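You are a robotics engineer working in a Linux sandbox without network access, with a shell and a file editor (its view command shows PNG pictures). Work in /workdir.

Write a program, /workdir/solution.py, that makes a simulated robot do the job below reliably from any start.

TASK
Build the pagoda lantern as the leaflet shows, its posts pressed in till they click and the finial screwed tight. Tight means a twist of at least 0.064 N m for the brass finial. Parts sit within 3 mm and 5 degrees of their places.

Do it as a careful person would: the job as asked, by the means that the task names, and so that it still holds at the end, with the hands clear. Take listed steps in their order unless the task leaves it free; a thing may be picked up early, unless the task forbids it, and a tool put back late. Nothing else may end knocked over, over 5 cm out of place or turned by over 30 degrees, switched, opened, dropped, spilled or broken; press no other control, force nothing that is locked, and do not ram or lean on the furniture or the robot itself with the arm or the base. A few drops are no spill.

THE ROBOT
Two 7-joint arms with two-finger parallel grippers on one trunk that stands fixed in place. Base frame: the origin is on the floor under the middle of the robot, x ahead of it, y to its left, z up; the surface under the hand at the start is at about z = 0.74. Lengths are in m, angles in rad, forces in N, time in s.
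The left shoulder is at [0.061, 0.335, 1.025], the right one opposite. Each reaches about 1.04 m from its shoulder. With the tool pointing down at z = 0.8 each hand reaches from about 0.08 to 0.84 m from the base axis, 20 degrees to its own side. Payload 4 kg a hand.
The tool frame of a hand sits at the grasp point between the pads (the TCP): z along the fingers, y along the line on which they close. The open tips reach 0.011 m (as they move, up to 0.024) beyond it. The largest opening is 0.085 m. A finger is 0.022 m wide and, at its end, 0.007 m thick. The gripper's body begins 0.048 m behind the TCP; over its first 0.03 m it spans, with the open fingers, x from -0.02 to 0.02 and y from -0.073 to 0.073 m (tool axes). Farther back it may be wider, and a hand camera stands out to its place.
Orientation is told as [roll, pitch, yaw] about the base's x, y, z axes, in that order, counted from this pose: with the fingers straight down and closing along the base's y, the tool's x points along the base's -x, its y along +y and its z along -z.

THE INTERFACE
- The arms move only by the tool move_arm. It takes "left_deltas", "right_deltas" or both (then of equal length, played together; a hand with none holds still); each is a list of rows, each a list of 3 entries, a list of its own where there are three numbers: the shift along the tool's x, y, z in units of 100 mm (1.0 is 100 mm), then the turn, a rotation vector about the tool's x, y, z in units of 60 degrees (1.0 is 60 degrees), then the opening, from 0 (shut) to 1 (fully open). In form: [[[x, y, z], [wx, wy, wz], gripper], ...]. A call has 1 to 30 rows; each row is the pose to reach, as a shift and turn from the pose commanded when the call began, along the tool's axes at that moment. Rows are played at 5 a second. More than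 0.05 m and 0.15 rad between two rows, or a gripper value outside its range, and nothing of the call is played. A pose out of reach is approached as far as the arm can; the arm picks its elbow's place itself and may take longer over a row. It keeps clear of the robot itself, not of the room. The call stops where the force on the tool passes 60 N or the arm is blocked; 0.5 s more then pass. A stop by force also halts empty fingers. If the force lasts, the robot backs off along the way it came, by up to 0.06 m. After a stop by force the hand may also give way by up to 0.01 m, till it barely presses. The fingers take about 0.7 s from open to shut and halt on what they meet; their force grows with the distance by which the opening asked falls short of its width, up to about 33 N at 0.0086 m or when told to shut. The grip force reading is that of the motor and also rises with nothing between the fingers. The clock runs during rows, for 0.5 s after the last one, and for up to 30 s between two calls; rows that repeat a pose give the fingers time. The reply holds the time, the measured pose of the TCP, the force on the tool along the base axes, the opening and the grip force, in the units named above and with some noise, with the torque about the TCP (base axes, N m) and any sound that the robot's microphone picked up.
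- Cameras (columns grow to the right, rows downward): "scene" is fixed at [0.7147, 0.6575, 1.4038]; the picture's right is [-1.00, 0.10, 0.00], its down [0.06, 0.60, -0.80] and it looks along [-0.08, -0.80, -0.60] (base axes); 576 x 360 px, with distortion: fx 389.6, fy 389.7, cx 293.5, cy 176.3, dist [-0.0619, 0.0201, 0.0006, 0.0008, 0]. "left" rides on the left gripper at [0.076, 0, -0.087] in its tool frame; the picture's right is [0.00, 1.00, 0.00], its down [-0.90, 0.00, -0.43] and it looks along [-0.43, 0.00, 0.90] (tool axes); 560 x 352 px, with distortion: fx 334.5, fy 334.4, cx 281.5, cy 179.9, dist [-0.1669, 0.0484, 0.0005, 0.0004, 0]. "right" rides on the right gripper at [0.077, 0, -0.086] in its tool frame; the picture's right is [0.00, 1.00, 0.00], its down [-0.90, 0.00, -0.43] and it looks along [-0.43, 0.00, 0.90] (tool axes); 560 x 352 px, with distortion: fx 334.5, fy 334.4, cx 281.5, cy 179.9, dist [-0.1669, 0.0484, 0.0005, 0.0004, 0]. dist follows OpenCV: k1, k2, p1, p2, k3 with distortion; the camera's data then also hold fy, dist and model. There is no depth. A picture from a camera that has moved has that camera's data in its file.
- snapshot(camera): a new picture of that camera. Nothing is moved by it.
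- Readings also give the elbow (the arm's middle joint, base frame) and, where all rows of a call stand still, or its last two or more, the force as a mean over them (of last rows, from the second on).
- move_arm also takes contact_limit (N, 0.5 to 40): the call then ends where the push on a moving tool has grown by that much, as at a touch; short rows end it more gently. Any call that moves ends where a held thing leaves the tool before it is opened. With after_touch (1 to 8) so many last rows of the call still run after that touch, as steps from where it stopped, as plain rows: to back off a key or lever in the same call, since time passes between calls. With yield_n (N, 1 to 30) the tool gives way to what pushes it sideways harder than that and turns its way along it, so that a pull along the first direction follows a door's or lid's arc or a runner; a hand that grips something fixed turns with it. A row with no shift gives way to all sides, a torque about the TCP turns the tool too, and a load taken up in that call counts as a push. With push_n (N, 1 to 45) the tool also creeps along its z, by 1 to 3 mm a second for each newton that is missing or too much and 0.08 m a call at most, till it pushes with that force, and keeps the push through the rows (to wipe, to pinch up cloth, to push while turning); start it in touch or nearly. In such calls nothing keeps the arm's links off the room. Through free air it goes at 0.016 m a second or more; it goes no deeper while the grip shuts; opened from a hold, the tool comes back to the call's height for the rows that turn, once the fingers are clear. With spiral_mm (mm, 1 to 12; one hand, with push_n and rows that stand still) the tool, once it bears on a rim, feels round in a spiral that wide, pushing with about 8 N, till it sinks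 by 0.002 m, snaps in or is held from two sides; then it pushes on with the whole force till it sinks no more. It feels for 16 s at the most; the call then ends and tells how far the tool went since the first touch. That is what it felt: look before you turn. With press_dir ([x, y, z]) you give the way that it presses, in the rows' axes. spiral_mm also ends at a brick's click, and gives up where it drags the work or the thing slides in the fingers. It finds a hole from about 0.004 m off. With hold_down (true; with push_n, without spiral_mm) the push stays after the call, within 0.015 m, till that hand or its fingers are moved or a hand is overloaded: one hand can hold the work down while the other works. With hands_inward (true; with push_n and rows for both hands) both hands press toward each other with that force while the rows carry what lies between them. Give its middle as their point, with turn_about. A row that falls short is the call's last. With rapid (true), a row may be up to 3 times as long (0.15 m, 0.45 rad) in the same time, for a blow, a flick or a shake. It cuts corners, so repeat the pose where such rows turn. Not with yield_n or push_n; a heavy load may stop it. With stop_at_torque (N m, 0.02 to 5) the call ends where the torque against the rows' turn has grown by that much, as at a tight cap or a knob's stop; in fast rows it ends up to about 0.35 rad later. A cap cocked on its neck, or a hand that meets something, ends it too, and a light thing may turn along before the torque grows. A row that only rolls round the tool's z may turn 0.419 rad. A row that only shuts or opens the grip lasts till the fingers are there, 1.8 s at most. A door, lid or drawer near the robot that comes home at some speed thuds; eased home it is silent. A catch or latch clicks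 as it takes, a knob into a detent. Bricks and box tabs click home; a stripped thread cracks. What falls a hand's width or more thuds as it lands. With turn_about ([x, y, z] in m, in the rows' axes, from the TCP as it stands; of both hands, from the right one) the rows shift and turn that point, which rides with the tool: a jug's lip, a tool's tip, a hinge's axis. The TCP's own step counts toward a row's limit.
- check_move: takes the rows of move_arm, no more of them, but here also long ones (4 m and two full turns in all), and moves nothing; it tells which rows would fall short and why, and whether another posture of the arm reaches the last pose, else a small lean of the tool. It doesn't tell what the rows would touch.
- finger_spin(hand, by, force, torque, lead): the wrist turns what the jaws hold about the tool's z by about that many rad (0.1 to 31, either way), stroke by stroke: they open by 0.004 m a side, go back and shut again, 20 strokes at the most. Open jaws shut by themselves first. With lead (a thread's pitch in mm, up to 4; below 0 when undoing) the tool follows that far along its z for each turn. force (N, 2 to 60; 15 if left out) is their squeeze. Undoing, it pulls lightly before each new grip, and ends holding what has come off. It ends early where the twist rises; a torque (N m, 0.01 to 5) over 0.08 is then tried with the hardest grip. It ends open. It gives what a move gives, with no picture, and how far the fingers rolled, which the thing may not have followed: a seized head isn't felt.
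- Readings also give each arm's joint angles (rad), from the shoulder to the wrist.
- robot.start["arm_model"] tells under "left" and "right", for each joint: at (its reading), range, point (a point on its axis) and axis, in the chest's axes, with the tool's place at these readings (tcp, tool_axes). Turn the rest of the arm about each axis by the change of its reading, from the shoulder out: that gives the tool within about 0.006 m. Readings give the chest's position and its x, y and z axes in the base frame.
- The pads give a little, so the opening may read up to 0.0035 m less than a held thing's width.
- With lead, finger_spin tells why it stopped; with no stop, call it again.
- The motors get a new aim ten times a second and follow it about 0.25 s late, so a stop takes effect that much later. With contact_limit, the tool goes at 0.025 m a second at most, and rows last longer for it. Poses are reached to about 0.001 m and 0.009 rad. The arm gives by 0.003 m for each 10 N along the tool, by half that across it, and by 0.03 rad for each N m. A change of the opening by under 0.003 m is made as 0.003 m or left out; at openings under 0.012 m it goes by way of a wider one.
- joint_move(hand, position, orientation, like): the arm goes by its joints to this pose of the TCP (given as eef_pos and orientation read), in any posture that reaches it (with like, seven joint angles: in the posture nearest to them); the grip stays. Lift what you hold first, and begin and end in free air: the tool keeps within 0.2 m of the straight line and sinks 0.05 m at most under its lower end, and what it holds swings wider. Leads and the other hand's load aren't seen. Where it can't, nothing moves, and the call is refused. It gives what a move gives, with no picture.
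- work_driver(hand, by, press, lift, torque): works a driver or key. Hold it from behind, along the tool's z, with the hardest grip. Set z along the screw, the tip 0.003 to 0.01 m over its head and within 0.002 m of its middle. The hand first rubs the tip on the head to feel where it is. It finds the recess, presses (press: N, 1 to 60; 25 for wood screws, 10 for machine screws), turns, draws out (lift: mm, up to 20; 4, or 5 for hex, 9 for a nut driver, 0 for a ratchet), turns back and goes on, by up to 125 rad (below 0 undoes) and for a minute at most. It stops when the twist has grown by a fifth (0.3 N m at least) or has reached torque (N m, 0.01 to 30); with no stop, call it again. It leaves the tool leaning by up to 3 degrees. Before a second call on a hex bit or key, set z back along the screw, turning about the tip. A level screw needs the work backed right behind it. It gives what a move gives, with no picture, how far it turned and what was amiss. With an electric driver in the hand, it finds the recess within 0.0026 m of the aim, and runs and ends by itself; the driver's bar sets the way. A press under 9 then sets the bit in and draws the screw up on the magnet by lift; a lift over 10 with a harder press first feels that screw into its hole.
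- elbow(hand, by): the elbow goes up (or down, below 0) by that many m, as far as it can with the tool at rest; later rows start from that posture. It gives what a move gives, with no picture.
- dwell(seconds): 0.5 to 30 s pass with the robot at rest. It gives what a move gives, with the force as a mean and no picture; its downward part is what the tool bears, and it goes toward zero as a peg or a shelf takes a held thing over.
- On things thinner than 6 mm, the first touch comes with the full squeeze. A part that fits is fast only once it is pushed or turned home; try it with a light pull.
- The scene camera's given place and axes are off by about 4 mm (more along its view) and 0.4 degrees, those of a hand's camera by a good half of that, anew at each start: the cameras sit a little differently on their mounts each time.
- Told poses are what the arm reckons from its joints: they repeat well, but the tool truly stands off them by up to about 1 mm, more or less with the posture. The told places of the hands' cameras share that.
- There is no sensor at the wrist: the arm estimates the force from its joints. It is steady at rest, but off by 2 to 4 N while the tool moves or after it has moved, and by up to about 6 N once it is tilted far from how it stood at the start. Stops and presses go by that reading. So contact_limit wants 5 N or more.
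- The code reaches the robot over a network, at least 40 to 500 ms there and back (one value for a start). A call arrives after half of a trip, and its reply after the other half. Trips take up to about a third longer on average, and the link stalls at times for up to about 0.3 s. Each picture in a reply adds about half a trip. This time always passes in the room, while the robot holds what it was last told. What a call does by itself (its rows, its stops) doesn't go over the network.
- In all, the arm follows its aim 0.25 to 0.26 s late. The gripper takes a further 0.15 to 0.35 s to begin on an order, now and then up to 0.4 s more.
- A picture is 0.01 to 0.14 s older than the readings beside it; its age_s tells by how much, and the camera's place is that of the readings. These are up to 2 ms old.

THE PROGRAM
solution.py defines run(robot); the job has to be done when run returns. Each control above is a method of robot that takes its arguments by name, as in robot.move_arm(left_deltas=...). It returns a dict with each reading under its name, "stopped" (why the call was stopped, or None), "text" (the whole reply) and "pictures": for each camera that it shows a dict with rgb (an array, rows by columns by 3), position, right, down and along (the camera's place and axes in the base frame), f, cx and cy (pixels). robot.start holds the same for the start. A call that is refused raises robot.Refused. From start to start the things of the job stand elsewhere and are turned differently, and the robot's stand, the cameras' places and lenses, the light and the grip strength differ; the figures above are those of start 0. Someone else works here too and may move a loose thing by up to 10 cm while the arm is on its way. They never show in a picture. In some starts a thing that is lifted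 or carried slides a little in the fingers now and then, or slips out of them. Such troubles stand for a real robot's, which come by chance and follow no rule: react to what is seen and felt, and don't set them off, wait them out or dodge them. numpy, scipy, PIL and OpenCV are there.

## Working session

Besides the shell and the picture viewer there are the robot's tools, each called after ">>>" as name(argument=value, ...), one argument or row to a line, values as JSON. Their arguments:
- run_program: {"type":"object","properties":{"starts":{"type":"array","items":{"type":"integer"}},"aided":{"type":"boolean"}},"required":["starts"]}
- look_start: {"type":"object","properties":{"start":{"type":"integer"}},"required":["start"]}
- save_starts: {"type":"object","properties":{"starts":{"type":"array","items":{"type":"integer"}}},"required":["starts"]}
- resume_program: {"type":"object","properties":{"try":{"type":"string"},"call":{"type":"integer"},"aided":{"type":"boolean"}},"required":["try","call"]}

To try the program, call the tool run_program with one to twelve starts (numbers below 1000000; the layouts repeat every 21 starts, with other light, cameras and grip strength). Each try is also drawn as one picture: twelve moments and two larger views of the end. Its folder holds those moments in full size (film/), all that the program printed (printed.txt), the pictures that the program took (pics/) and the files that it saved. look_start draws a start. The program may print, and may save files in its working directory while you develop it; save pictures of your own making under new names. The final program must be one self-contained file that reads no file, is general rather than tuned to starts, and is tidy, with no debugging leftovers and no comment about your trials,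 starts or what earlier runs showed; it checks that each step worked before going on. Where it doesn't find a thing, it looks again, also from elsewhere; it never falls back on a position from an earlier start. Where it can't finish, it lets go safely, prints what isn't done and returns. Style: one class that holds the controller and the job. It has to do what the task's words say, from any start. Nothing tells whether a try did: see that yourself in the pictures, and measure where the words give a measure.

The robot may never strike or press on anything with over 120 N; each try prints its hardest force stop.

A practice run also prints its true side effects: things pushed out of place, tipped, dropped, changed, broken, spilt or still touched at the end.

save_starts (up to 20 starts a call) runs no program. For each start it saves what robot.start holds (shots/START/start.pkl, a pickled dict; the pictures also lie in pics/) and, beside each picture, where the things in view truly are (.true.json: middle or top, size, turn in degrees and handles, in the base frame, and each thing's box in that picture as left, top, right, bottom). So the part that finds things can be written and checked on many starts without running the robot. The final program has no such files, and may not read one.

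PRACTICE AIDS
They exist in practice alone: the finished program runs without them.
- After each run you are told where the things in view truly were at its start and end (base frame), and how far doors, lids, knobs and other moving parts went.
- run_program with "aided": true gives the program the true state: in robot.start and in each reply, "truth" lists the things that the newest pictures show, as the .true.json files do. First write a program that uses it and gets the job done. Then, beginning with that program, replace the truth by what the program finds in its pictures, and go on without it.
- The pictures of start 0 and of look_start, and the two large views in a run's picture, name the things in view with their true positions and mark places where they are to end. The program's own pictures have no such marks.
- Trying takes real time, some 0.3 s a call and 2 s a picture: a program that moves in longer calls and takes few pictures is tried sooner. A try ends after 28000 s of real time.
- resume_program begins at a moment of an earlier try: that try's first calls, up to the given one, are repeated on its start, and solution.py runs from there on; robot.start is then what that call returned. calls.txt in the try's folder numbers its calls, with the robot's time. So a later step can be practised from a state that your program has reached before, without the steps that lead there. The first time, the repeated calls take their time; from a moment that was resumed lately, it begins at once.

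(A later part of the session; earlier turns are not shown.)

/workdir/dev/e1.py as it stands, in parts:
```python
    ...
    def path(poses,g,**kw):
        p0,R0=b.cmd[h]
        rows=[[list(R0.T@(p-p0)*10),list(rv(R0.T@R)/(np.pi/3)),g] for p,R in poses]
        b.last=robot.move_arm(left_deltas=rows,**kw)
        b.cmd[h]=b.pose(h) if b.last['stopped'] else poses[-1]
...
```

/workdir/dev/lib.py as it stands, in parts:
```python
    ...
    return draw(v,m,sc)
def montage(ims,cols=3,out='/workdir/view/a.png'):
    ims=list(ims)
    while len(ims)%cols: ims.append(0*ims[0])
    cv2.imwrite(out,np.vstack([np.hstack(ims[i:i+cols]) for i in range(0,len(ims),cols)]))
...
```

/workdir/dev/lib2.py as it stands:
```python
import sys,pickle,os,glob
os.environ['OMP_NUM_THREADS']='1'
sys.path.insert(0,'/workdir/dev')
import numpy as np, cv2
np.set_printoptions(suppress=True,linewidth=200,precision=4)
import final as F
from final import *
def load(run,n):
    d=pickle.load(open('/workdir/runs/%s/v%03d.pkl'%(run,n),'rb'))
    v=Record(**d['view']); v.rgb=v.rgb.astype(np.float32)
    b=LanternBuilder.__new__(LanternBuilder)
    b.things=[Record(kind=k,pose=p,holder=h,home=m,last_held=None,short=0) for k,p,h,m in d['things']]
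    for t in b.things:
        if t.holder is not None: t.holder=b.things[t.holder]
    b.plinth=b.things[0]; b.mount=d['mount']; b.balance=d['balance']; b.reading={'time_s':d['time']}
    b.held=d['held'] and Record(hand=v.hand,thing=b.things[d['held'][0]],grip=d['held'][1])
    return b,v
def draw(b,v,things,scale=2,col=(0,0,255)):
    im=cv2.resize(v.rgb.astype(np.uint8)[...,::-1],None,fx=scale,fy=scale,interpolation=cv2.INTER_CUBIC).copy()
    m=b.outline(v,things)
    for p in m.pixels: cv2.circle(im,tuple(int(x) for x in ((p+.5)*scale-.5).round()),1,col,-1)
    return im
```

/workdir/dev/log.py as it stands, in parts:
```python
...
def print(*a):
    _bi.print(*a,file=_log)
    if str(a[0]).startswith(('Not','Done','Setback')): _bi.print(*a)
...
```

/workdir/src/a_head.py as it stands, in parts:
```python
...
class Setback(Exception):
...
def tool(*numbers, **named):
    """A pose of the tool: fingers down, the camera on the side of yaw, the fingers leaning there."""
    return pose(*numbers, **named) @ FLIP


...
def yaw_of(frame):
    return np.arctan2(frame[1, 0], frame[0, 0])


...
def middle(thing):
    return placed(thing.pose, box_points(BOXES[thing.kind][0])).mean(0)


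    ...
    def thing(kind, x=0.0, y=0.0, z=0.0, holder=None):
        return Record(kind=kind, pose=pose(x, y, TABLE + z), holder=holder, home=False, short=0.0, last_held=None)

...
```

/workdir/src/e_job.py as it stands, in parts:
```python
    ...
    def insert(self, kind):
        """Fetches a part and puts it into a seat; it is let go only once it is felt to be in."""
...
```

```bash
cd /workdir; cat > /tmp/v91.py <<'E'
import sys; sys.path.insert(0,'/workdir/dev')
from lib2 import *
ims=[]
for n in (36,37,38,39,41,42,43,44):
    b,v=load('031_start91',n)
    th=[b.held.thing] if b.held else []
    if b.held: b.held.thing.pose=v.tool@np.linalg.inv(b.held.grip)
    im=draw(b,v,th,1.5) if th else cv2.resize(v.rgb.astype(np.uint8)[...,::-1],None,fx=1.5,fy=1.5)
    cv2.putText(im,str(n),(5,25),0,1,(0,0,255),2); ims.append(im)
    print(n,[(x['name'],x['centre'],x.get('turn'),x['tilt']) for x in v.truth if 'pane' in x['name'] and 'block' not in x['name']], b.held and middle(b.held.thing), b.held and np.degrees(yaw_of(b.held.thing.pose)))
cv2.imwrite('view/a.png',np.vstack([np.hstack(ims[i:i+2]) for i in (0,2)]))
cv2.imwrite('view/b.png',np.vstack([np.hstack(ims[i:i+2]) for i in (4,6)]))
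E
python3 /tmp/v91.py; awk '$2>390 && $2<490' runs/031_start91/q.txt | cut -d' ' -f1,2,10-
```

```text
36 [('fretwork pane', [0.614, 0.348, 0.793], None, 0), ('fretwork pane', [0.607, 0.298, 0.793], None, 0), ('fretwork pane', [0.599, 0.249, 0.793], None, 0), ('fretwork pane', [0.592, 0.199, 0.793], None, 0)] [0.6127 0.3474 0.793 ] 171.96806900472086
37 [('fretwork pane', [0.728, 0.074, 0.939], None, 0), ('fretwork pane', [0.607, 0.298, 0.793], None, 0), ('fretwork pane', [0.599, 0.249, 0.793], None, 0), ('fretwork pane', [0.592, 0.199, 0.793], None, 0)] [0.7266 0.0735 0.9392] 95.9351254187083
38 [('fretwork pane', [0.729, 0.075, 0.944], None, 0), ('fretwork pane', [0.607, 0.298, 0.793], None, 0), ('fretwork pane', [0.599, 0.249, 0.793], None, 0), ('fretwork pane', [0.592, 0.199, 0.793], None, 0)] [0.727  0.0752 0.9435] 95.61417197885027
39 [('fretwork pane', [0.727, 0.074, 0.811], None, 0), ('fretwork pane', [0.607, 0.298, 0.793], None, 0), ('fretwork pane', [0.599, 0.249, 0.793], None, 0), ('fretwork pane', [0.592, 0.199, 0.793], None, 0)] None None
41 [('fretwork pane', [0.727, 0.074, 0.811], None, 0), ('fretwork pane', [0.607, 0.298, 0.793], None, 0), ('fretwork pane', [0.599, 0.249, 0.793], None, 0), ('fretwork pane', [0.592, 0.199, 0.793], None, 0)] [0.598  0.2491 0.7932] 171.69520550292103
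42 [('fretwork pane', [0.727, 0.074, 0.811], None, 0), ('fretwork pane', [0.606, 0.298, 0.793], None, 0), ('fretwork pane', [0.68, 0.032, 0.915], None, 14), ('fretwork pane', [0.592, 0.199, 0.793], None, 0)] [0.6809 0.0199 0.9568] -174.85550212048432
43 [('fretwork pane', [0.727, 0.073, 0.811], None, 0), ('fretwork pane', [0.606, 0.298, 0.793], None, 0), ('fretwork pane', [0.681, 0.027, 0.916], None, 12), ('fretwork pane', [0.592, 0.199, 0.793], None, 0)] [0.6805 0.0162 0.958 ] -174.77281851441853
44 [('fretwork pane', [0.727, 0.073, 0.811], None, 0), ('fretwork pane', [0.606, 0.298, 0.793], None, 0), ('fretwork pane', [0.675, 0.033, 0.811], None, 9), ('fretwork pane', [0.592, 0.199, 0.793], None, 0)] None None
left 391.9 0.6081 0.3484 0.835 -0.1416 0.402 0.0 0.0032 1.4 0.7 2.0
left 391.9 0.6081 0.3484 0.835 -0.1416 0.402 0.0 0.0032 1.4 0.7 2.0
left 396.9 0.7279 0.0788 0.9829 -1.4976 0.401 0.005 0.0032 1.2 -0.4 1.3
left 396.9 0.7279 0.0788 0.9829 -1.4976 0.401 0.005 0.0032 1.2 -0.4 1.3
left 398.8 0.7273 0.08 0.9732 -1.4936 0.401 -0.003 0.0032 1.6 0.3 -1.0
left 400.0 0.7282 0.0798 0.9729 -1.4936 0.401 -0.003 0.0032 0.6 -2.5 0.1
left 402.1 0.7277 0.0804 0.9579 -1.4936 0.4 -0.003 0.0032 0.1 -0.2 1.1
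left 403.9 0.7273 0.0803 0.9579 -1.5026 0.4 0.002 0.0032 0.4 -0.1 6.0
left 411.6 0.7227 0.0841 0.9313 -1.4906 0.479 0.035 0.0032 -0.6 -0.2 1.3
left 413.1 0.7228 0.0838 0.9282 -1.4886 0.475 0.035 0.0032 1.1 -2.4 1.8
left 414.5 0.7228 0.0835 0.9263 -1.4886 0.473 0.035 0.0032 1.7 -1.4 -2.1
left 416.9 0.7281 0.0804 0.9848 -1.5006 0.412 -0.002 0.0032 1.0 0.3 0.7
left 416.9 0.7281 0.0804 0.9848 -1.5006 0.412 -0.002 0.0032 1.0 0.3 0.7
left 418.8 0.727 0.0798 0.9727 -1.4996 0.405 -0.001 0.0032 2.1 -0.1 0.3
left 420.0 0.7269 0.0777 0.9709 -1.5006 0.403 -0.001 0.0032 1.0 0.9 2.4
left 421.2 0.727 0.0786 0.972 -1.5006 0.405 -0.001 0.0032 1.6 -1.5 1.6
left 423.5 0.7265 0.0788 0.9544 -1.4996 0.403 -0.001 0.0032 0.9 -1.2 2.3
left 425.4 0.7268 0.079 0.9535 -1.4936 0.405 -0.007 0.0032 2.2 0.3 4.7
left 434.4 0.7245 0.0792 0.8951 -1.4876 0.421 0.028 0.0032 2.8 0.9 5.0
left 437.9 0.725 0.0792 0.8532 -1.4836 0.42 0.022 0.0032 2.2 -0.3 3.2
left 439.7 0.725 0.0793 0.8533 -1.4956 0.421 0.032 0.018 -0.6 -0.7 1.3
left 441.3 0.7241 0.079 0.8989 -1.4956 0.421 0.032 0.018 0.1 -2.4 0.7
left 441.3 0.7241 0.079 0.8989 -1.4956 0.421 0.032 0.018 0.1 -2.4 0.7
left 446.6 0.5979 0.2492 0.8774 -0.1446 0.107 0.0 0.018 2.7 0.9 0.5
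left 446.6 0.5979 0.2492 0.8774 -0.1446 0.107 0.0 0.018 2.7 0.9 0.5
left 448.5 0.5981 0.2492 0.8772 -0.1446 0.107 0.0 0.018 2.7 0.8 0.5
left 451.8 0.5972 0.2489 0.8183 -0.1466 0.098 -0.002 0.018 0.7 2.3 1.2
left 453.7 0.5969 0.2492 0.8185 -0.1446 0.098 -0.002 0.0032 0.8 2.5 0.8
left 453.7 0.5969 0.2492 0.8185 -0.1446 0.098 -0.002 0.0032 0.8 2.5 0.8
left 458.5 0.6793 0.0202 0.9816 0.0646 0.092 0.0 0.0036 0.8 -0.1 1.5
left 458.5 0.6793 0.0202 0.9816 0.0646 0.092 0.0 0.0036 0.8 -0.1 1.5
left 460.7 0.6795 0.0205 0.972 0.0736 0.099 0.0 0.0036 3.3 -1.4 0.4
left 461.9 0.6796 0.0192 0.9715 0.0736 0.099 0.0 0.0036 1.2 0.5 0.5
left 463.1 0.6797 0.0193 0.9717 0.0736 0.099 0.0 0.0036 1.2 0.6 0.6
left 464.3 0.6787 0.0201 0.9723 0.0736 0.101 0.0 0.0036 0.6 -0.4 0.8
left 468.6 0.6792 0.0223 0.9115 0.0766 0.1 0.005 0.0036 -0.1 4.0 1.8
left 470.3 0.6803 0.0232 0.9077 0.0776 0.105 0.005 0.0036 1.8 2.7 0.5
left 472.0 0.681 0.0263 0.8982 0.0786 0.103 0.008 0.0032 0.0 2.2 0.6
left 474.8 0.6786 0.017 0.9834 0.0666 0.103 -0.003 0.0032 2.1 1.1 1.4
left 474.8 0.6786 0.017 0.9834 0.0666 0.103 -0.003 0.0032 2.1 1.1 1.4
left 476.8 0.6797 0.0187 0.973 0.0676 0.094 -0.005 0.0032 1.0 -1.6 0.6
left 478.0 0.6791 0.0199 0.9719 0.0666 0.094 -0.005 0.0032 1.4 -0.5 1.3
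left 479.2 0.68 0.0208 0.9727 0.0666 0.094 -0.003 0.0032 1.9 -2.0 -0.3
left 480.4 0.6798 0.0198 0.9721 0.0666 0.094 -0.003 0.0032 1.5 -0.4 1.1
left 484.5 0.6791 0.0197 0.9048 0.0666 0.094 -0.003 0.0 2.8 -0.1 0.2
left 488.3 0.4775 0.1204 1.0801 0.0046 0.498 -0.005 0.0 0.5 -0.3 2.6
```

View /workdir/view/a.png

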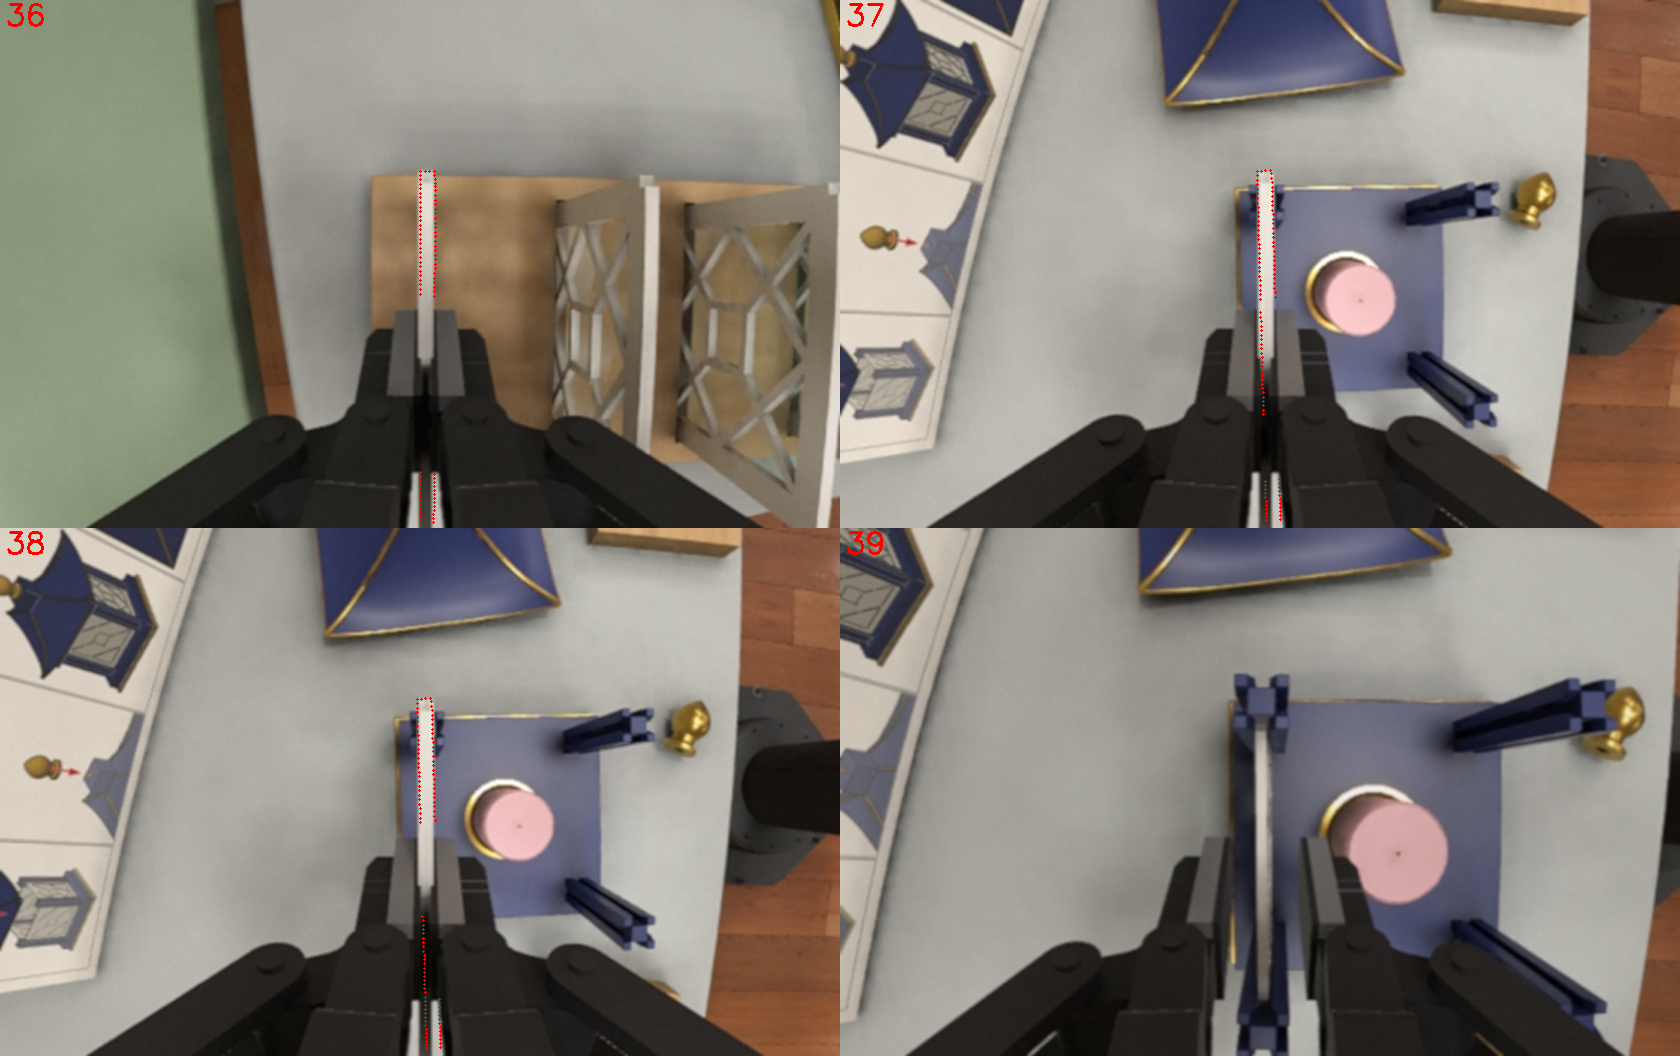

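View /workdir/view/b.png

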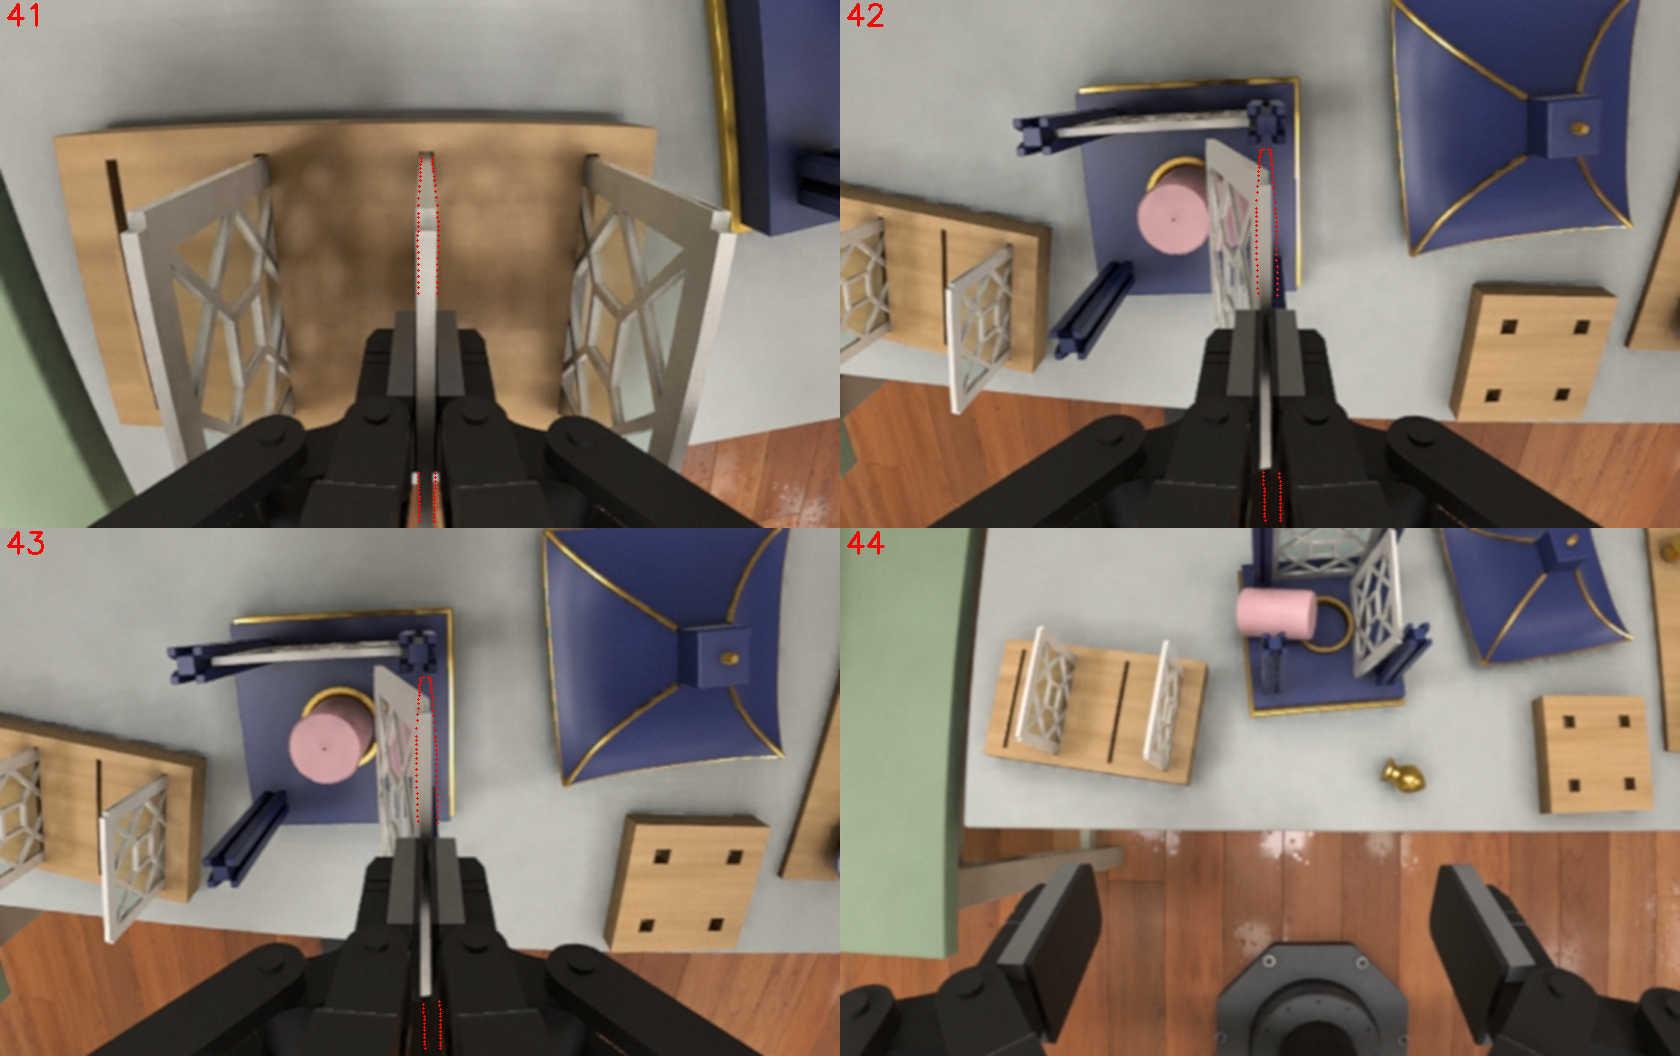

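```bash
cd /workdir; cat src/c_plan.py
```

```text
    # ---------------------------------------------------------------- planning

    def strain(self, hand, tools, least_bend=0.2):
        """How awkward each pose of the tool is for an arm; infinite where it is out of reach."""
        x, y, z, point = np.moveaxis(tools[..., :3, :], -1, 0)
        span = point - WRIST * z - self.shoulder[hand]
        reach, along = np.linalg.norm(span, axis=-1), unit(span)
        down = unit(along * along[..., 2:] - UP)
        cosine = np.clip((FOREARM ** 2 + reach ** 2 - UPPER_ARM ** 2) / (2 * FOREARM * reach), -1, 1)[..., None]
        forearm = cosine * along + np.sqrt(1 - cosine ** 2) * down
        bend = np.arccos(np.clip((forearm * z).sum(-1), -1, 1))
        roll = np.arctan2((forearm * y).sum(-1), (forearm * x).sum(-1))
        level = np.cross(along, down)
        twist = np.arctan2((z * level).sum(-1), (z * np.cross(level, forearm)).sum(-1))
        lean, side = np.arcsin(np.clip(x[..., 2], -1, 1)), np.arcsin(np.clip(y[..., 2], -1, 1))
        cost = ((np.maximum(reach - 0.68, 0) / 0.04) ** 2 + (np.maximum(reach - 0.722, 0) / 0.002) ** 2
                + (roll / 2.2) ** 2 + (twist / 1.5) ** 2 + (np.maximum(0.8 - bend, 0) / 0.4) ** 2
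                + ((lean - 0.2) / 0.5) ** 2 + (side / 0.1) ** 2)
        possible = ((reach < self.reach) & (reach > 0.32) & (bend > least_bend) & (bend < 1.92) & (abs(roll) < 2.6)
                    & (abs(twist) < 1.9) & (z[..., 2] < -0.45) & (lean > -0.66) & (abs(side) < 0.2))
        return np.where(possible, cost, np.inf)

    def heights(self, things):
        """The map of how high things stand on the table."""
        heights = self.clutter.copy()
        solids = [placed(thing.pose, box_points(box)) for thing in things for box in BOXES[thing.kind]]
        for corners in sorted(solids, key=lambda corners: corners[:, 2].max()):
            cells = np.round((corners[:, 1::-1] - MAP_CORNER[::-1]) / CELL * 16).astype(np.int32)
            cv2.fillConvexPoly(heights, cv2.convexHull(cells), float(corners[:, 2].max()), shift=4)
        return np.maximum(heights, self.clutter)

    @staticmethod
    def padded(heights, margin):
        """A map of heights that has grown by a margin to all sides."""
        size = 2 * int(margin / CELL) + 1
        return cv2.dilate(heights, np.ones((size, size), np.uint8)) + margin

    @staticmethod
    def headroom(tools, points, heights):
        """How far the tool could sink from each pose before one of the points meets the map."""
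        spots = placed(tools.astype(np.float32), points.astype(np.float32))
        return (spots[..., 2] - look_up(heights, spots)).min(-1)

    def crowding(self, tools, opening, things):
        """The cost of standing so near to the things; infinite where the hand would touch them."""
        fingers, body = hand_points(opening)
        heights = self.heights(things)
        cost = np.zeros(len(tools))
        for margin, price in ((0.0025, np.inf), (0.005, 2.0), (0.009, 1.0)):
            fine, wide = self.padded(heights, margin), self.padded(heights, margin + 0.004)
            fine[fine < TABLE + margin + 0.001] = TABLE + 0.002
            open_yet = np.flatnonzero(cost == 0)
            for part in np.array_split(open_yet, len(open_yet) // 2000 + 1):
                near = np.minimum(self.headroom(tools[part], fingers, fine), self.headroom(tools[part], body, wide))
                cost[part[near < 0]] = price
        return cost

    def arch(self, hand, start, end, points, heights):
        """Poses that lead from the start to above the end, no higher than the points need to clear the map."""
        ground = np.concatenate([[start], self.line(hand, start, end, 0.008, 0.045)])
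        needed = ground[:, 2, 3] - np.minimum(self.headroom(ground, points, heights), 0)
        ramps = 0.012 * abs(np.subtract.outer(*[np.arange(len(ground))] * 2))
        needed = (needed - ramps).max(1)
        needed = np.minimum(np.maximum.accumulate(needed), np.maximum.accumulate(needed[::-1])[::-1])
        top = raised(ground, needed - ground[:, 2, 3])
        final = raised(end, max(-self.headroom(end, points, heights), 0))
        return np.array([*self.line(hand, start, top[0], 0.02), *top[:-1:3], top[-1],
                         *self.line(hand, top[-1], final, 0.025)])

    def route(self, hand, start, end, things, held=None, opening=None):
        """Poses that lead over all things to above the end, by a detour where the arm needs one."""
        heights = self.padded(self.heights(things), 0.013)
        if held:
            boxes = [placed(np.linalg.inv(held.grip), box_points(box, 5)) for box in BOXES[held.thing.kind]]
            points, heights = np.vstack([*hand_points(GRIPS[held.thing.kind].gap), *boxes]), heights + held.slide
        else:
            points = np.vstack(hand_points(self.opening[hand]) + hand_points(opening or self.opening[hand]))
        direct = self.arch(hand, start, end, points, heights)
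        if np.isfinite(self.strain(hand, direct)).all():
            return direct
        for share, lean in ((0.5, 0.4), (0.0, 0.4), (1.0, 0.4)):
            between = start + share * (end - start)
            stop = tool(*between[:2, 3], max(start[2, 3], end[2, 3]), self.bearing(hand, between), lean)
            first = self.arch(hand, start, stop, points, heights)
            detour = np.concatenate([first, self.arch(hand, first[-1], end, points, heights)])
            if np.isfinite(self.strain(hand, detour)).all():
                return detour
        return direct

    @staticmethod
    def grips(kind, stance):
        """Poses of the tool that would hold a thing that stands or lies like this, in the thing's frame.

        A lying post may also be held crosswise anywhere down its length.
        """
        rule = GRIPS[kind]
        downs = np.arange(0.0, 0.09, 0.0135) if kind == "post" and not upright(stance) else [0.0]
        ways, leans, downs = np.meshgrid(np.arange(rule.ways) * 2 * np.pi / rule.ways, np.arange(-31, 32) / 10, downs)
        tip = fingertip(rule.width)
        points = stance @ tool(z=rule.height - downs, yaw=ways, lean=leans)[(downs == 0) | (abs(np.sin(leans)) > 0.8)]
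        ahead, aside, along = points[:, 2, :3].T
        points = points[(ahead > -0.6) & (abs(aside) < 0.2) & (along < -np.cos(rule.lean))]
        tools = points @ pose(z=rule.depth - tip)
        lowest = placed(tools, box_points((PAD, rule.gap / 2 + 0.007, tip, tip)))[..., 2].min(-1)
        foot = stance[2, 3] if upright(stance) else points[:, 2, 3] - rule.width / 2
        return np.linalg.inv(stance) @ raised(tools, np.maximum(foot + rule.floor - lowest, 0))

    def handling(self, kind, poses, grips, things, deeper=0.0):
        """The cost of holding a thing among others and lifting it off, for each hand, pose of the thing and grip."""
        tools, lift = poses[:, None] @ grips, 0.132 + deeper if kind == "pane" else 0.06
        cost = np.array([self.strain(hand, tools) + self.strain(hand, raised(tools, lift)) for hand in HANDS]) / 2
        usable = np.isfinite(cost).any(0)
        cost[:, usable] += self.crowding(tools[usable], GRIPS[kind].gap, things)
        return cost

    def onward(self, kind, poses, goals, later, things):
        """The least cost of moving a thing from each of these poses to a goal, with the goal's later cost."""
        if not len(poses) or not len(goals):
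            return np.full(len(poses), np.inf)
        grips = self.grips(kind, poses[0])
        putting = (self.handling(kind, goals, grips, things) + later[:, None]).min(1)
        usable = np.isfinite(putting).any(0)
        cost = self.handling(kind, poses, grips[usable], things) + putting[:, None, usable]
        return cost.min((0, 2), initial=np.inf)

    def plan(self, choices, goals, things, later=None):
        """The easiest way to take one of the choices to one of the goals, or None."""
        options, panes = [], [thing for thing in choices if thing.kind == "pane"]
        for thing, deeper in [(thing, 0.0) for thing in choices] + [(pane, DEEPER) for pane in panes]:
            others = [other for other in things if other is not thing]
            grips = raised(self.grips(thing.kind, thing.pose), -deeper)
            taking = self.handling(thing.kind, thing.pose[None], grips, others, deeper)
            usable = np.isfinite(taking).any((0, 1))
            grips = grips[usable]
            cost = taking[..., usable] + self.handling(thing.kind, goals, grips, others, deeper) - 3 * deeper / DEEPER
            if later is not None:
                cost += later[:, None]
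            for index in np.argsort(cost, axis=None)[:min(60, np.isfinite(cost).sum())]:
                hand, goal, grip = np.unravel_index(index, cost.shape)
                options.append(Record(cost=cost[hand, goal, grip], hand=HANDS[hand], thing=thing, others=others,
                                      goal=goal, grip=grips[grip], slide=SLIDE + deeper))
        for plan in sorted(options, key=lambda option: option.cost):
            take, put = plan.thing.pose @ plan.grip, goals[plan.goal] @ plan.grip
            if np.isfinite(self.strain(plan.hand, self.route(plan.hand, take, put, plan.others, plan))).all():
                return plan
        return None

    def easiest(self, tools, things=None):
        """The hand, and the pose among these, that suit best for work with shut fingers."""
        crowded = 0.0 if things is None else self.crowding(tools, 0.0, things)
        costs = np.array([self.strain(hand, raised(tools, 0.02)) + crowded for hand in HANDS])
        if not np.isfinite(costs).any():
            raise Setback("a place is out of reach")
        hand, index = np.unravel_index(costs.argmin(), costs.shape)
        return HANDS[hand], tools[index]

    @staticmethod
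    def loose(kind, things):
        """The things of a kind that are not on the plinth, which is the first of all things."""
        return [thing for thing in things if thing.kind == kind and thing.holder is not things[0]]

    def free_seats(self, kind, things):
        """The seats of a kind that are still empty, in the plinth's frame."""
        plinth = things[0]
        taken = [thing.pose for thing in things if thing.kind == kind and thing.holder is plinth]
        return [seat for seat in seats(kind) if all(distance(plinth.pose @ seat[0], other) > 0.02 for other in taken)]

    def next_plan(self, parts, things):
        """The way to fill the hardest free seat that one of these like parts can fill at one go, or None."""
        kind, plans = parts[0].kind, []
        choices = [part for part in parts if upright(part.pose) or kind == "post"]
        for seat in self.free_seats(kind, things):
            plan = self.plan(choices, things[0].pose @ seat, things)
            if plan:
                plans.append(Record(**vars(plan), seat=seat[plan.goal]))
        return max(plans, key=lambda plan: plan.cost, default=None)

    def rehearse(self, place):
        """Plans the lantern with its plinth at a place: the hardest step's cost, and all things after it."""
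        planner = copy(self)
        things, hardest, planner.reach = deepcopy(self.things), 0.0, REACH - SPARE_REACH
        things[0].pose = place
        for kind in ("post", "votive", "pane", "roof"):
            for thing in self.loose(kind, things):
                plan = Record(thing=thing, seat=seats(kind)[0][0], cost=0.0)
                if kind in ("post", "pane"):
                    plan = planner.next_plan(self.loose(kind, things), things)
                if plan is None:
                    return np.inf, things
                plan.thing.pose, plan.thing.holder, hardest = place @ plan.seat, things[0], max(hardest, plan.cost)
        return hardest, things

    def plinth_places(self):
        """Clear places near the plinth, those first from which its sides are easiest to reach."""
        plinth = self.plinth
        shifts = [(0.0, 0.0)] + [(r * np.cos(a), r * np.sin(a)) for r in (0.015, 0.03, 0.044, 0.07, 0.1)
                                 for a in np.arange(12) * np.pi / 6]
        moves = np.array([(*shift, turn) for shift in shifts for turn in (0, -0.15, 0.15, -0.3, 0.3, -0.45, 0.45)])
        places = pose(moves[:, 0], moves[:, 1]) @ plinth.pose @ pose(yaw=moves[:, 2])
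        size = np.hypot(moves[:, 0], moves[:, 1])
        cost = 15 * size + 10 * (size > 0.045) + abs(moves[:, 2])
        grips = tool(z=GRIPS["pane"].height + 0.13, lean=np.arange(7) / 10)
        cost += np.max([np.min([self.strain(hand, places[:, None, None] @ seat[:, None] @ grips).min((1, 2))
                                for hand in HANDS], 0) for seat in seats("pane")], 0)
        others = self.heights([thing for thing in self.things if thing is not plinth])
        outline = box_points(BOXES["plinth"][0], 15)
        for margin, price in ((0.02, 0.5), (0.006, np.inf)):
            cost[self.headroom(places, outline, self.padded(others, margin)) < -margin - 0.002] += price
        return places[np.argsort(cost)[:np.isfinite(cost).sum()]]

    def spots(self, things, count=14):
        """Points of the bare table with much room round them, and not far from the robot or the plinth."""
        free = self.bare & (self.heights(things) <= TABLE)
        room = cv2.distanceTransform(np.pad(free, 1).astype(np.uint8), cv2.DIST_L2, 5)[1:-1, 1:-1] * CELL
        points = MAP_CORNER + CELL * np.dstack(np.indices(MAP_SIZE))
        stretch = np.min([np.linalg.norm(points - self.shoulder[hand][:2], axis=-1) for hand in HANDS], 0) - 0.68
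        detour = np.linalg.norm(points - self.plinth.pose[:2, 3], axis=-1) - 0.4
        score = np.minimum(room, 0.08) - 0.5 * np.maximum(stretch, 0) - 0.2 * np.maximum(detour, 0)
        score[room < 0.035] = -np.inf
        spots = []
        while len(spots) < count and np.isfinite(score).any():
            spots.append(points[np.unravel_index(score.argmax(), MAP_SIZE)])
            score[np.linalg.norm(points - spots[-1], axis=-1) < 0.03] = -np.inf
        if not spots:
            raise Setback("there is no room on the table")
        return np.array(spots)

    def stopovers(self, thing, goals, others):
        """Poses on the table by way of which a thing can get to the goals among others, and the cost from each."""
        around = others + [other for other in self.things if other is not thing]
        x, y = self.spots(around).T[:, :, None]
        floor = self.padded(self.heights(around), 0.008)

        def spread(stance):
            poses = (pose(x, y, 0.0, np.arange(16) * np.pi / 8) @ stance).reshape(-1, 4, 4)
            return poses, self.headroom(poses, box_points(BOXES[thing.kind][0], 9), floor) > -0.018

        def usable(poses, clear, cost):
            keep = clear & np.isfinite(cost)
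            return poses[keep], cost[keep] + STOPOVER

        poses, cost = goals, np.zeros(len(goals))
        if thing.kind not in ("post", "pane"):
            standing, clear = spread(pose(z=TABLE))
            alike = 16 if GRIPS[thing.kind].ways > 4 else 1
            onward = np.repeat(self.onward(thing.kind, standing[::alike], poses, cost, others), alike)
            poses, cost = usable(standing, clear, onward)
        if not upright(thing.pose):
            lying, clear = spread(stances(thing.kind)[-1])
            lying, further = usable(lying, clear, self.onward(thing.kind, lying, poses, cost, others))
            poses, cost = np.concatenate([poses, lying]), np.concatenate([cost, further])
        return poses[cost > 0], cost[cost > 0]
```

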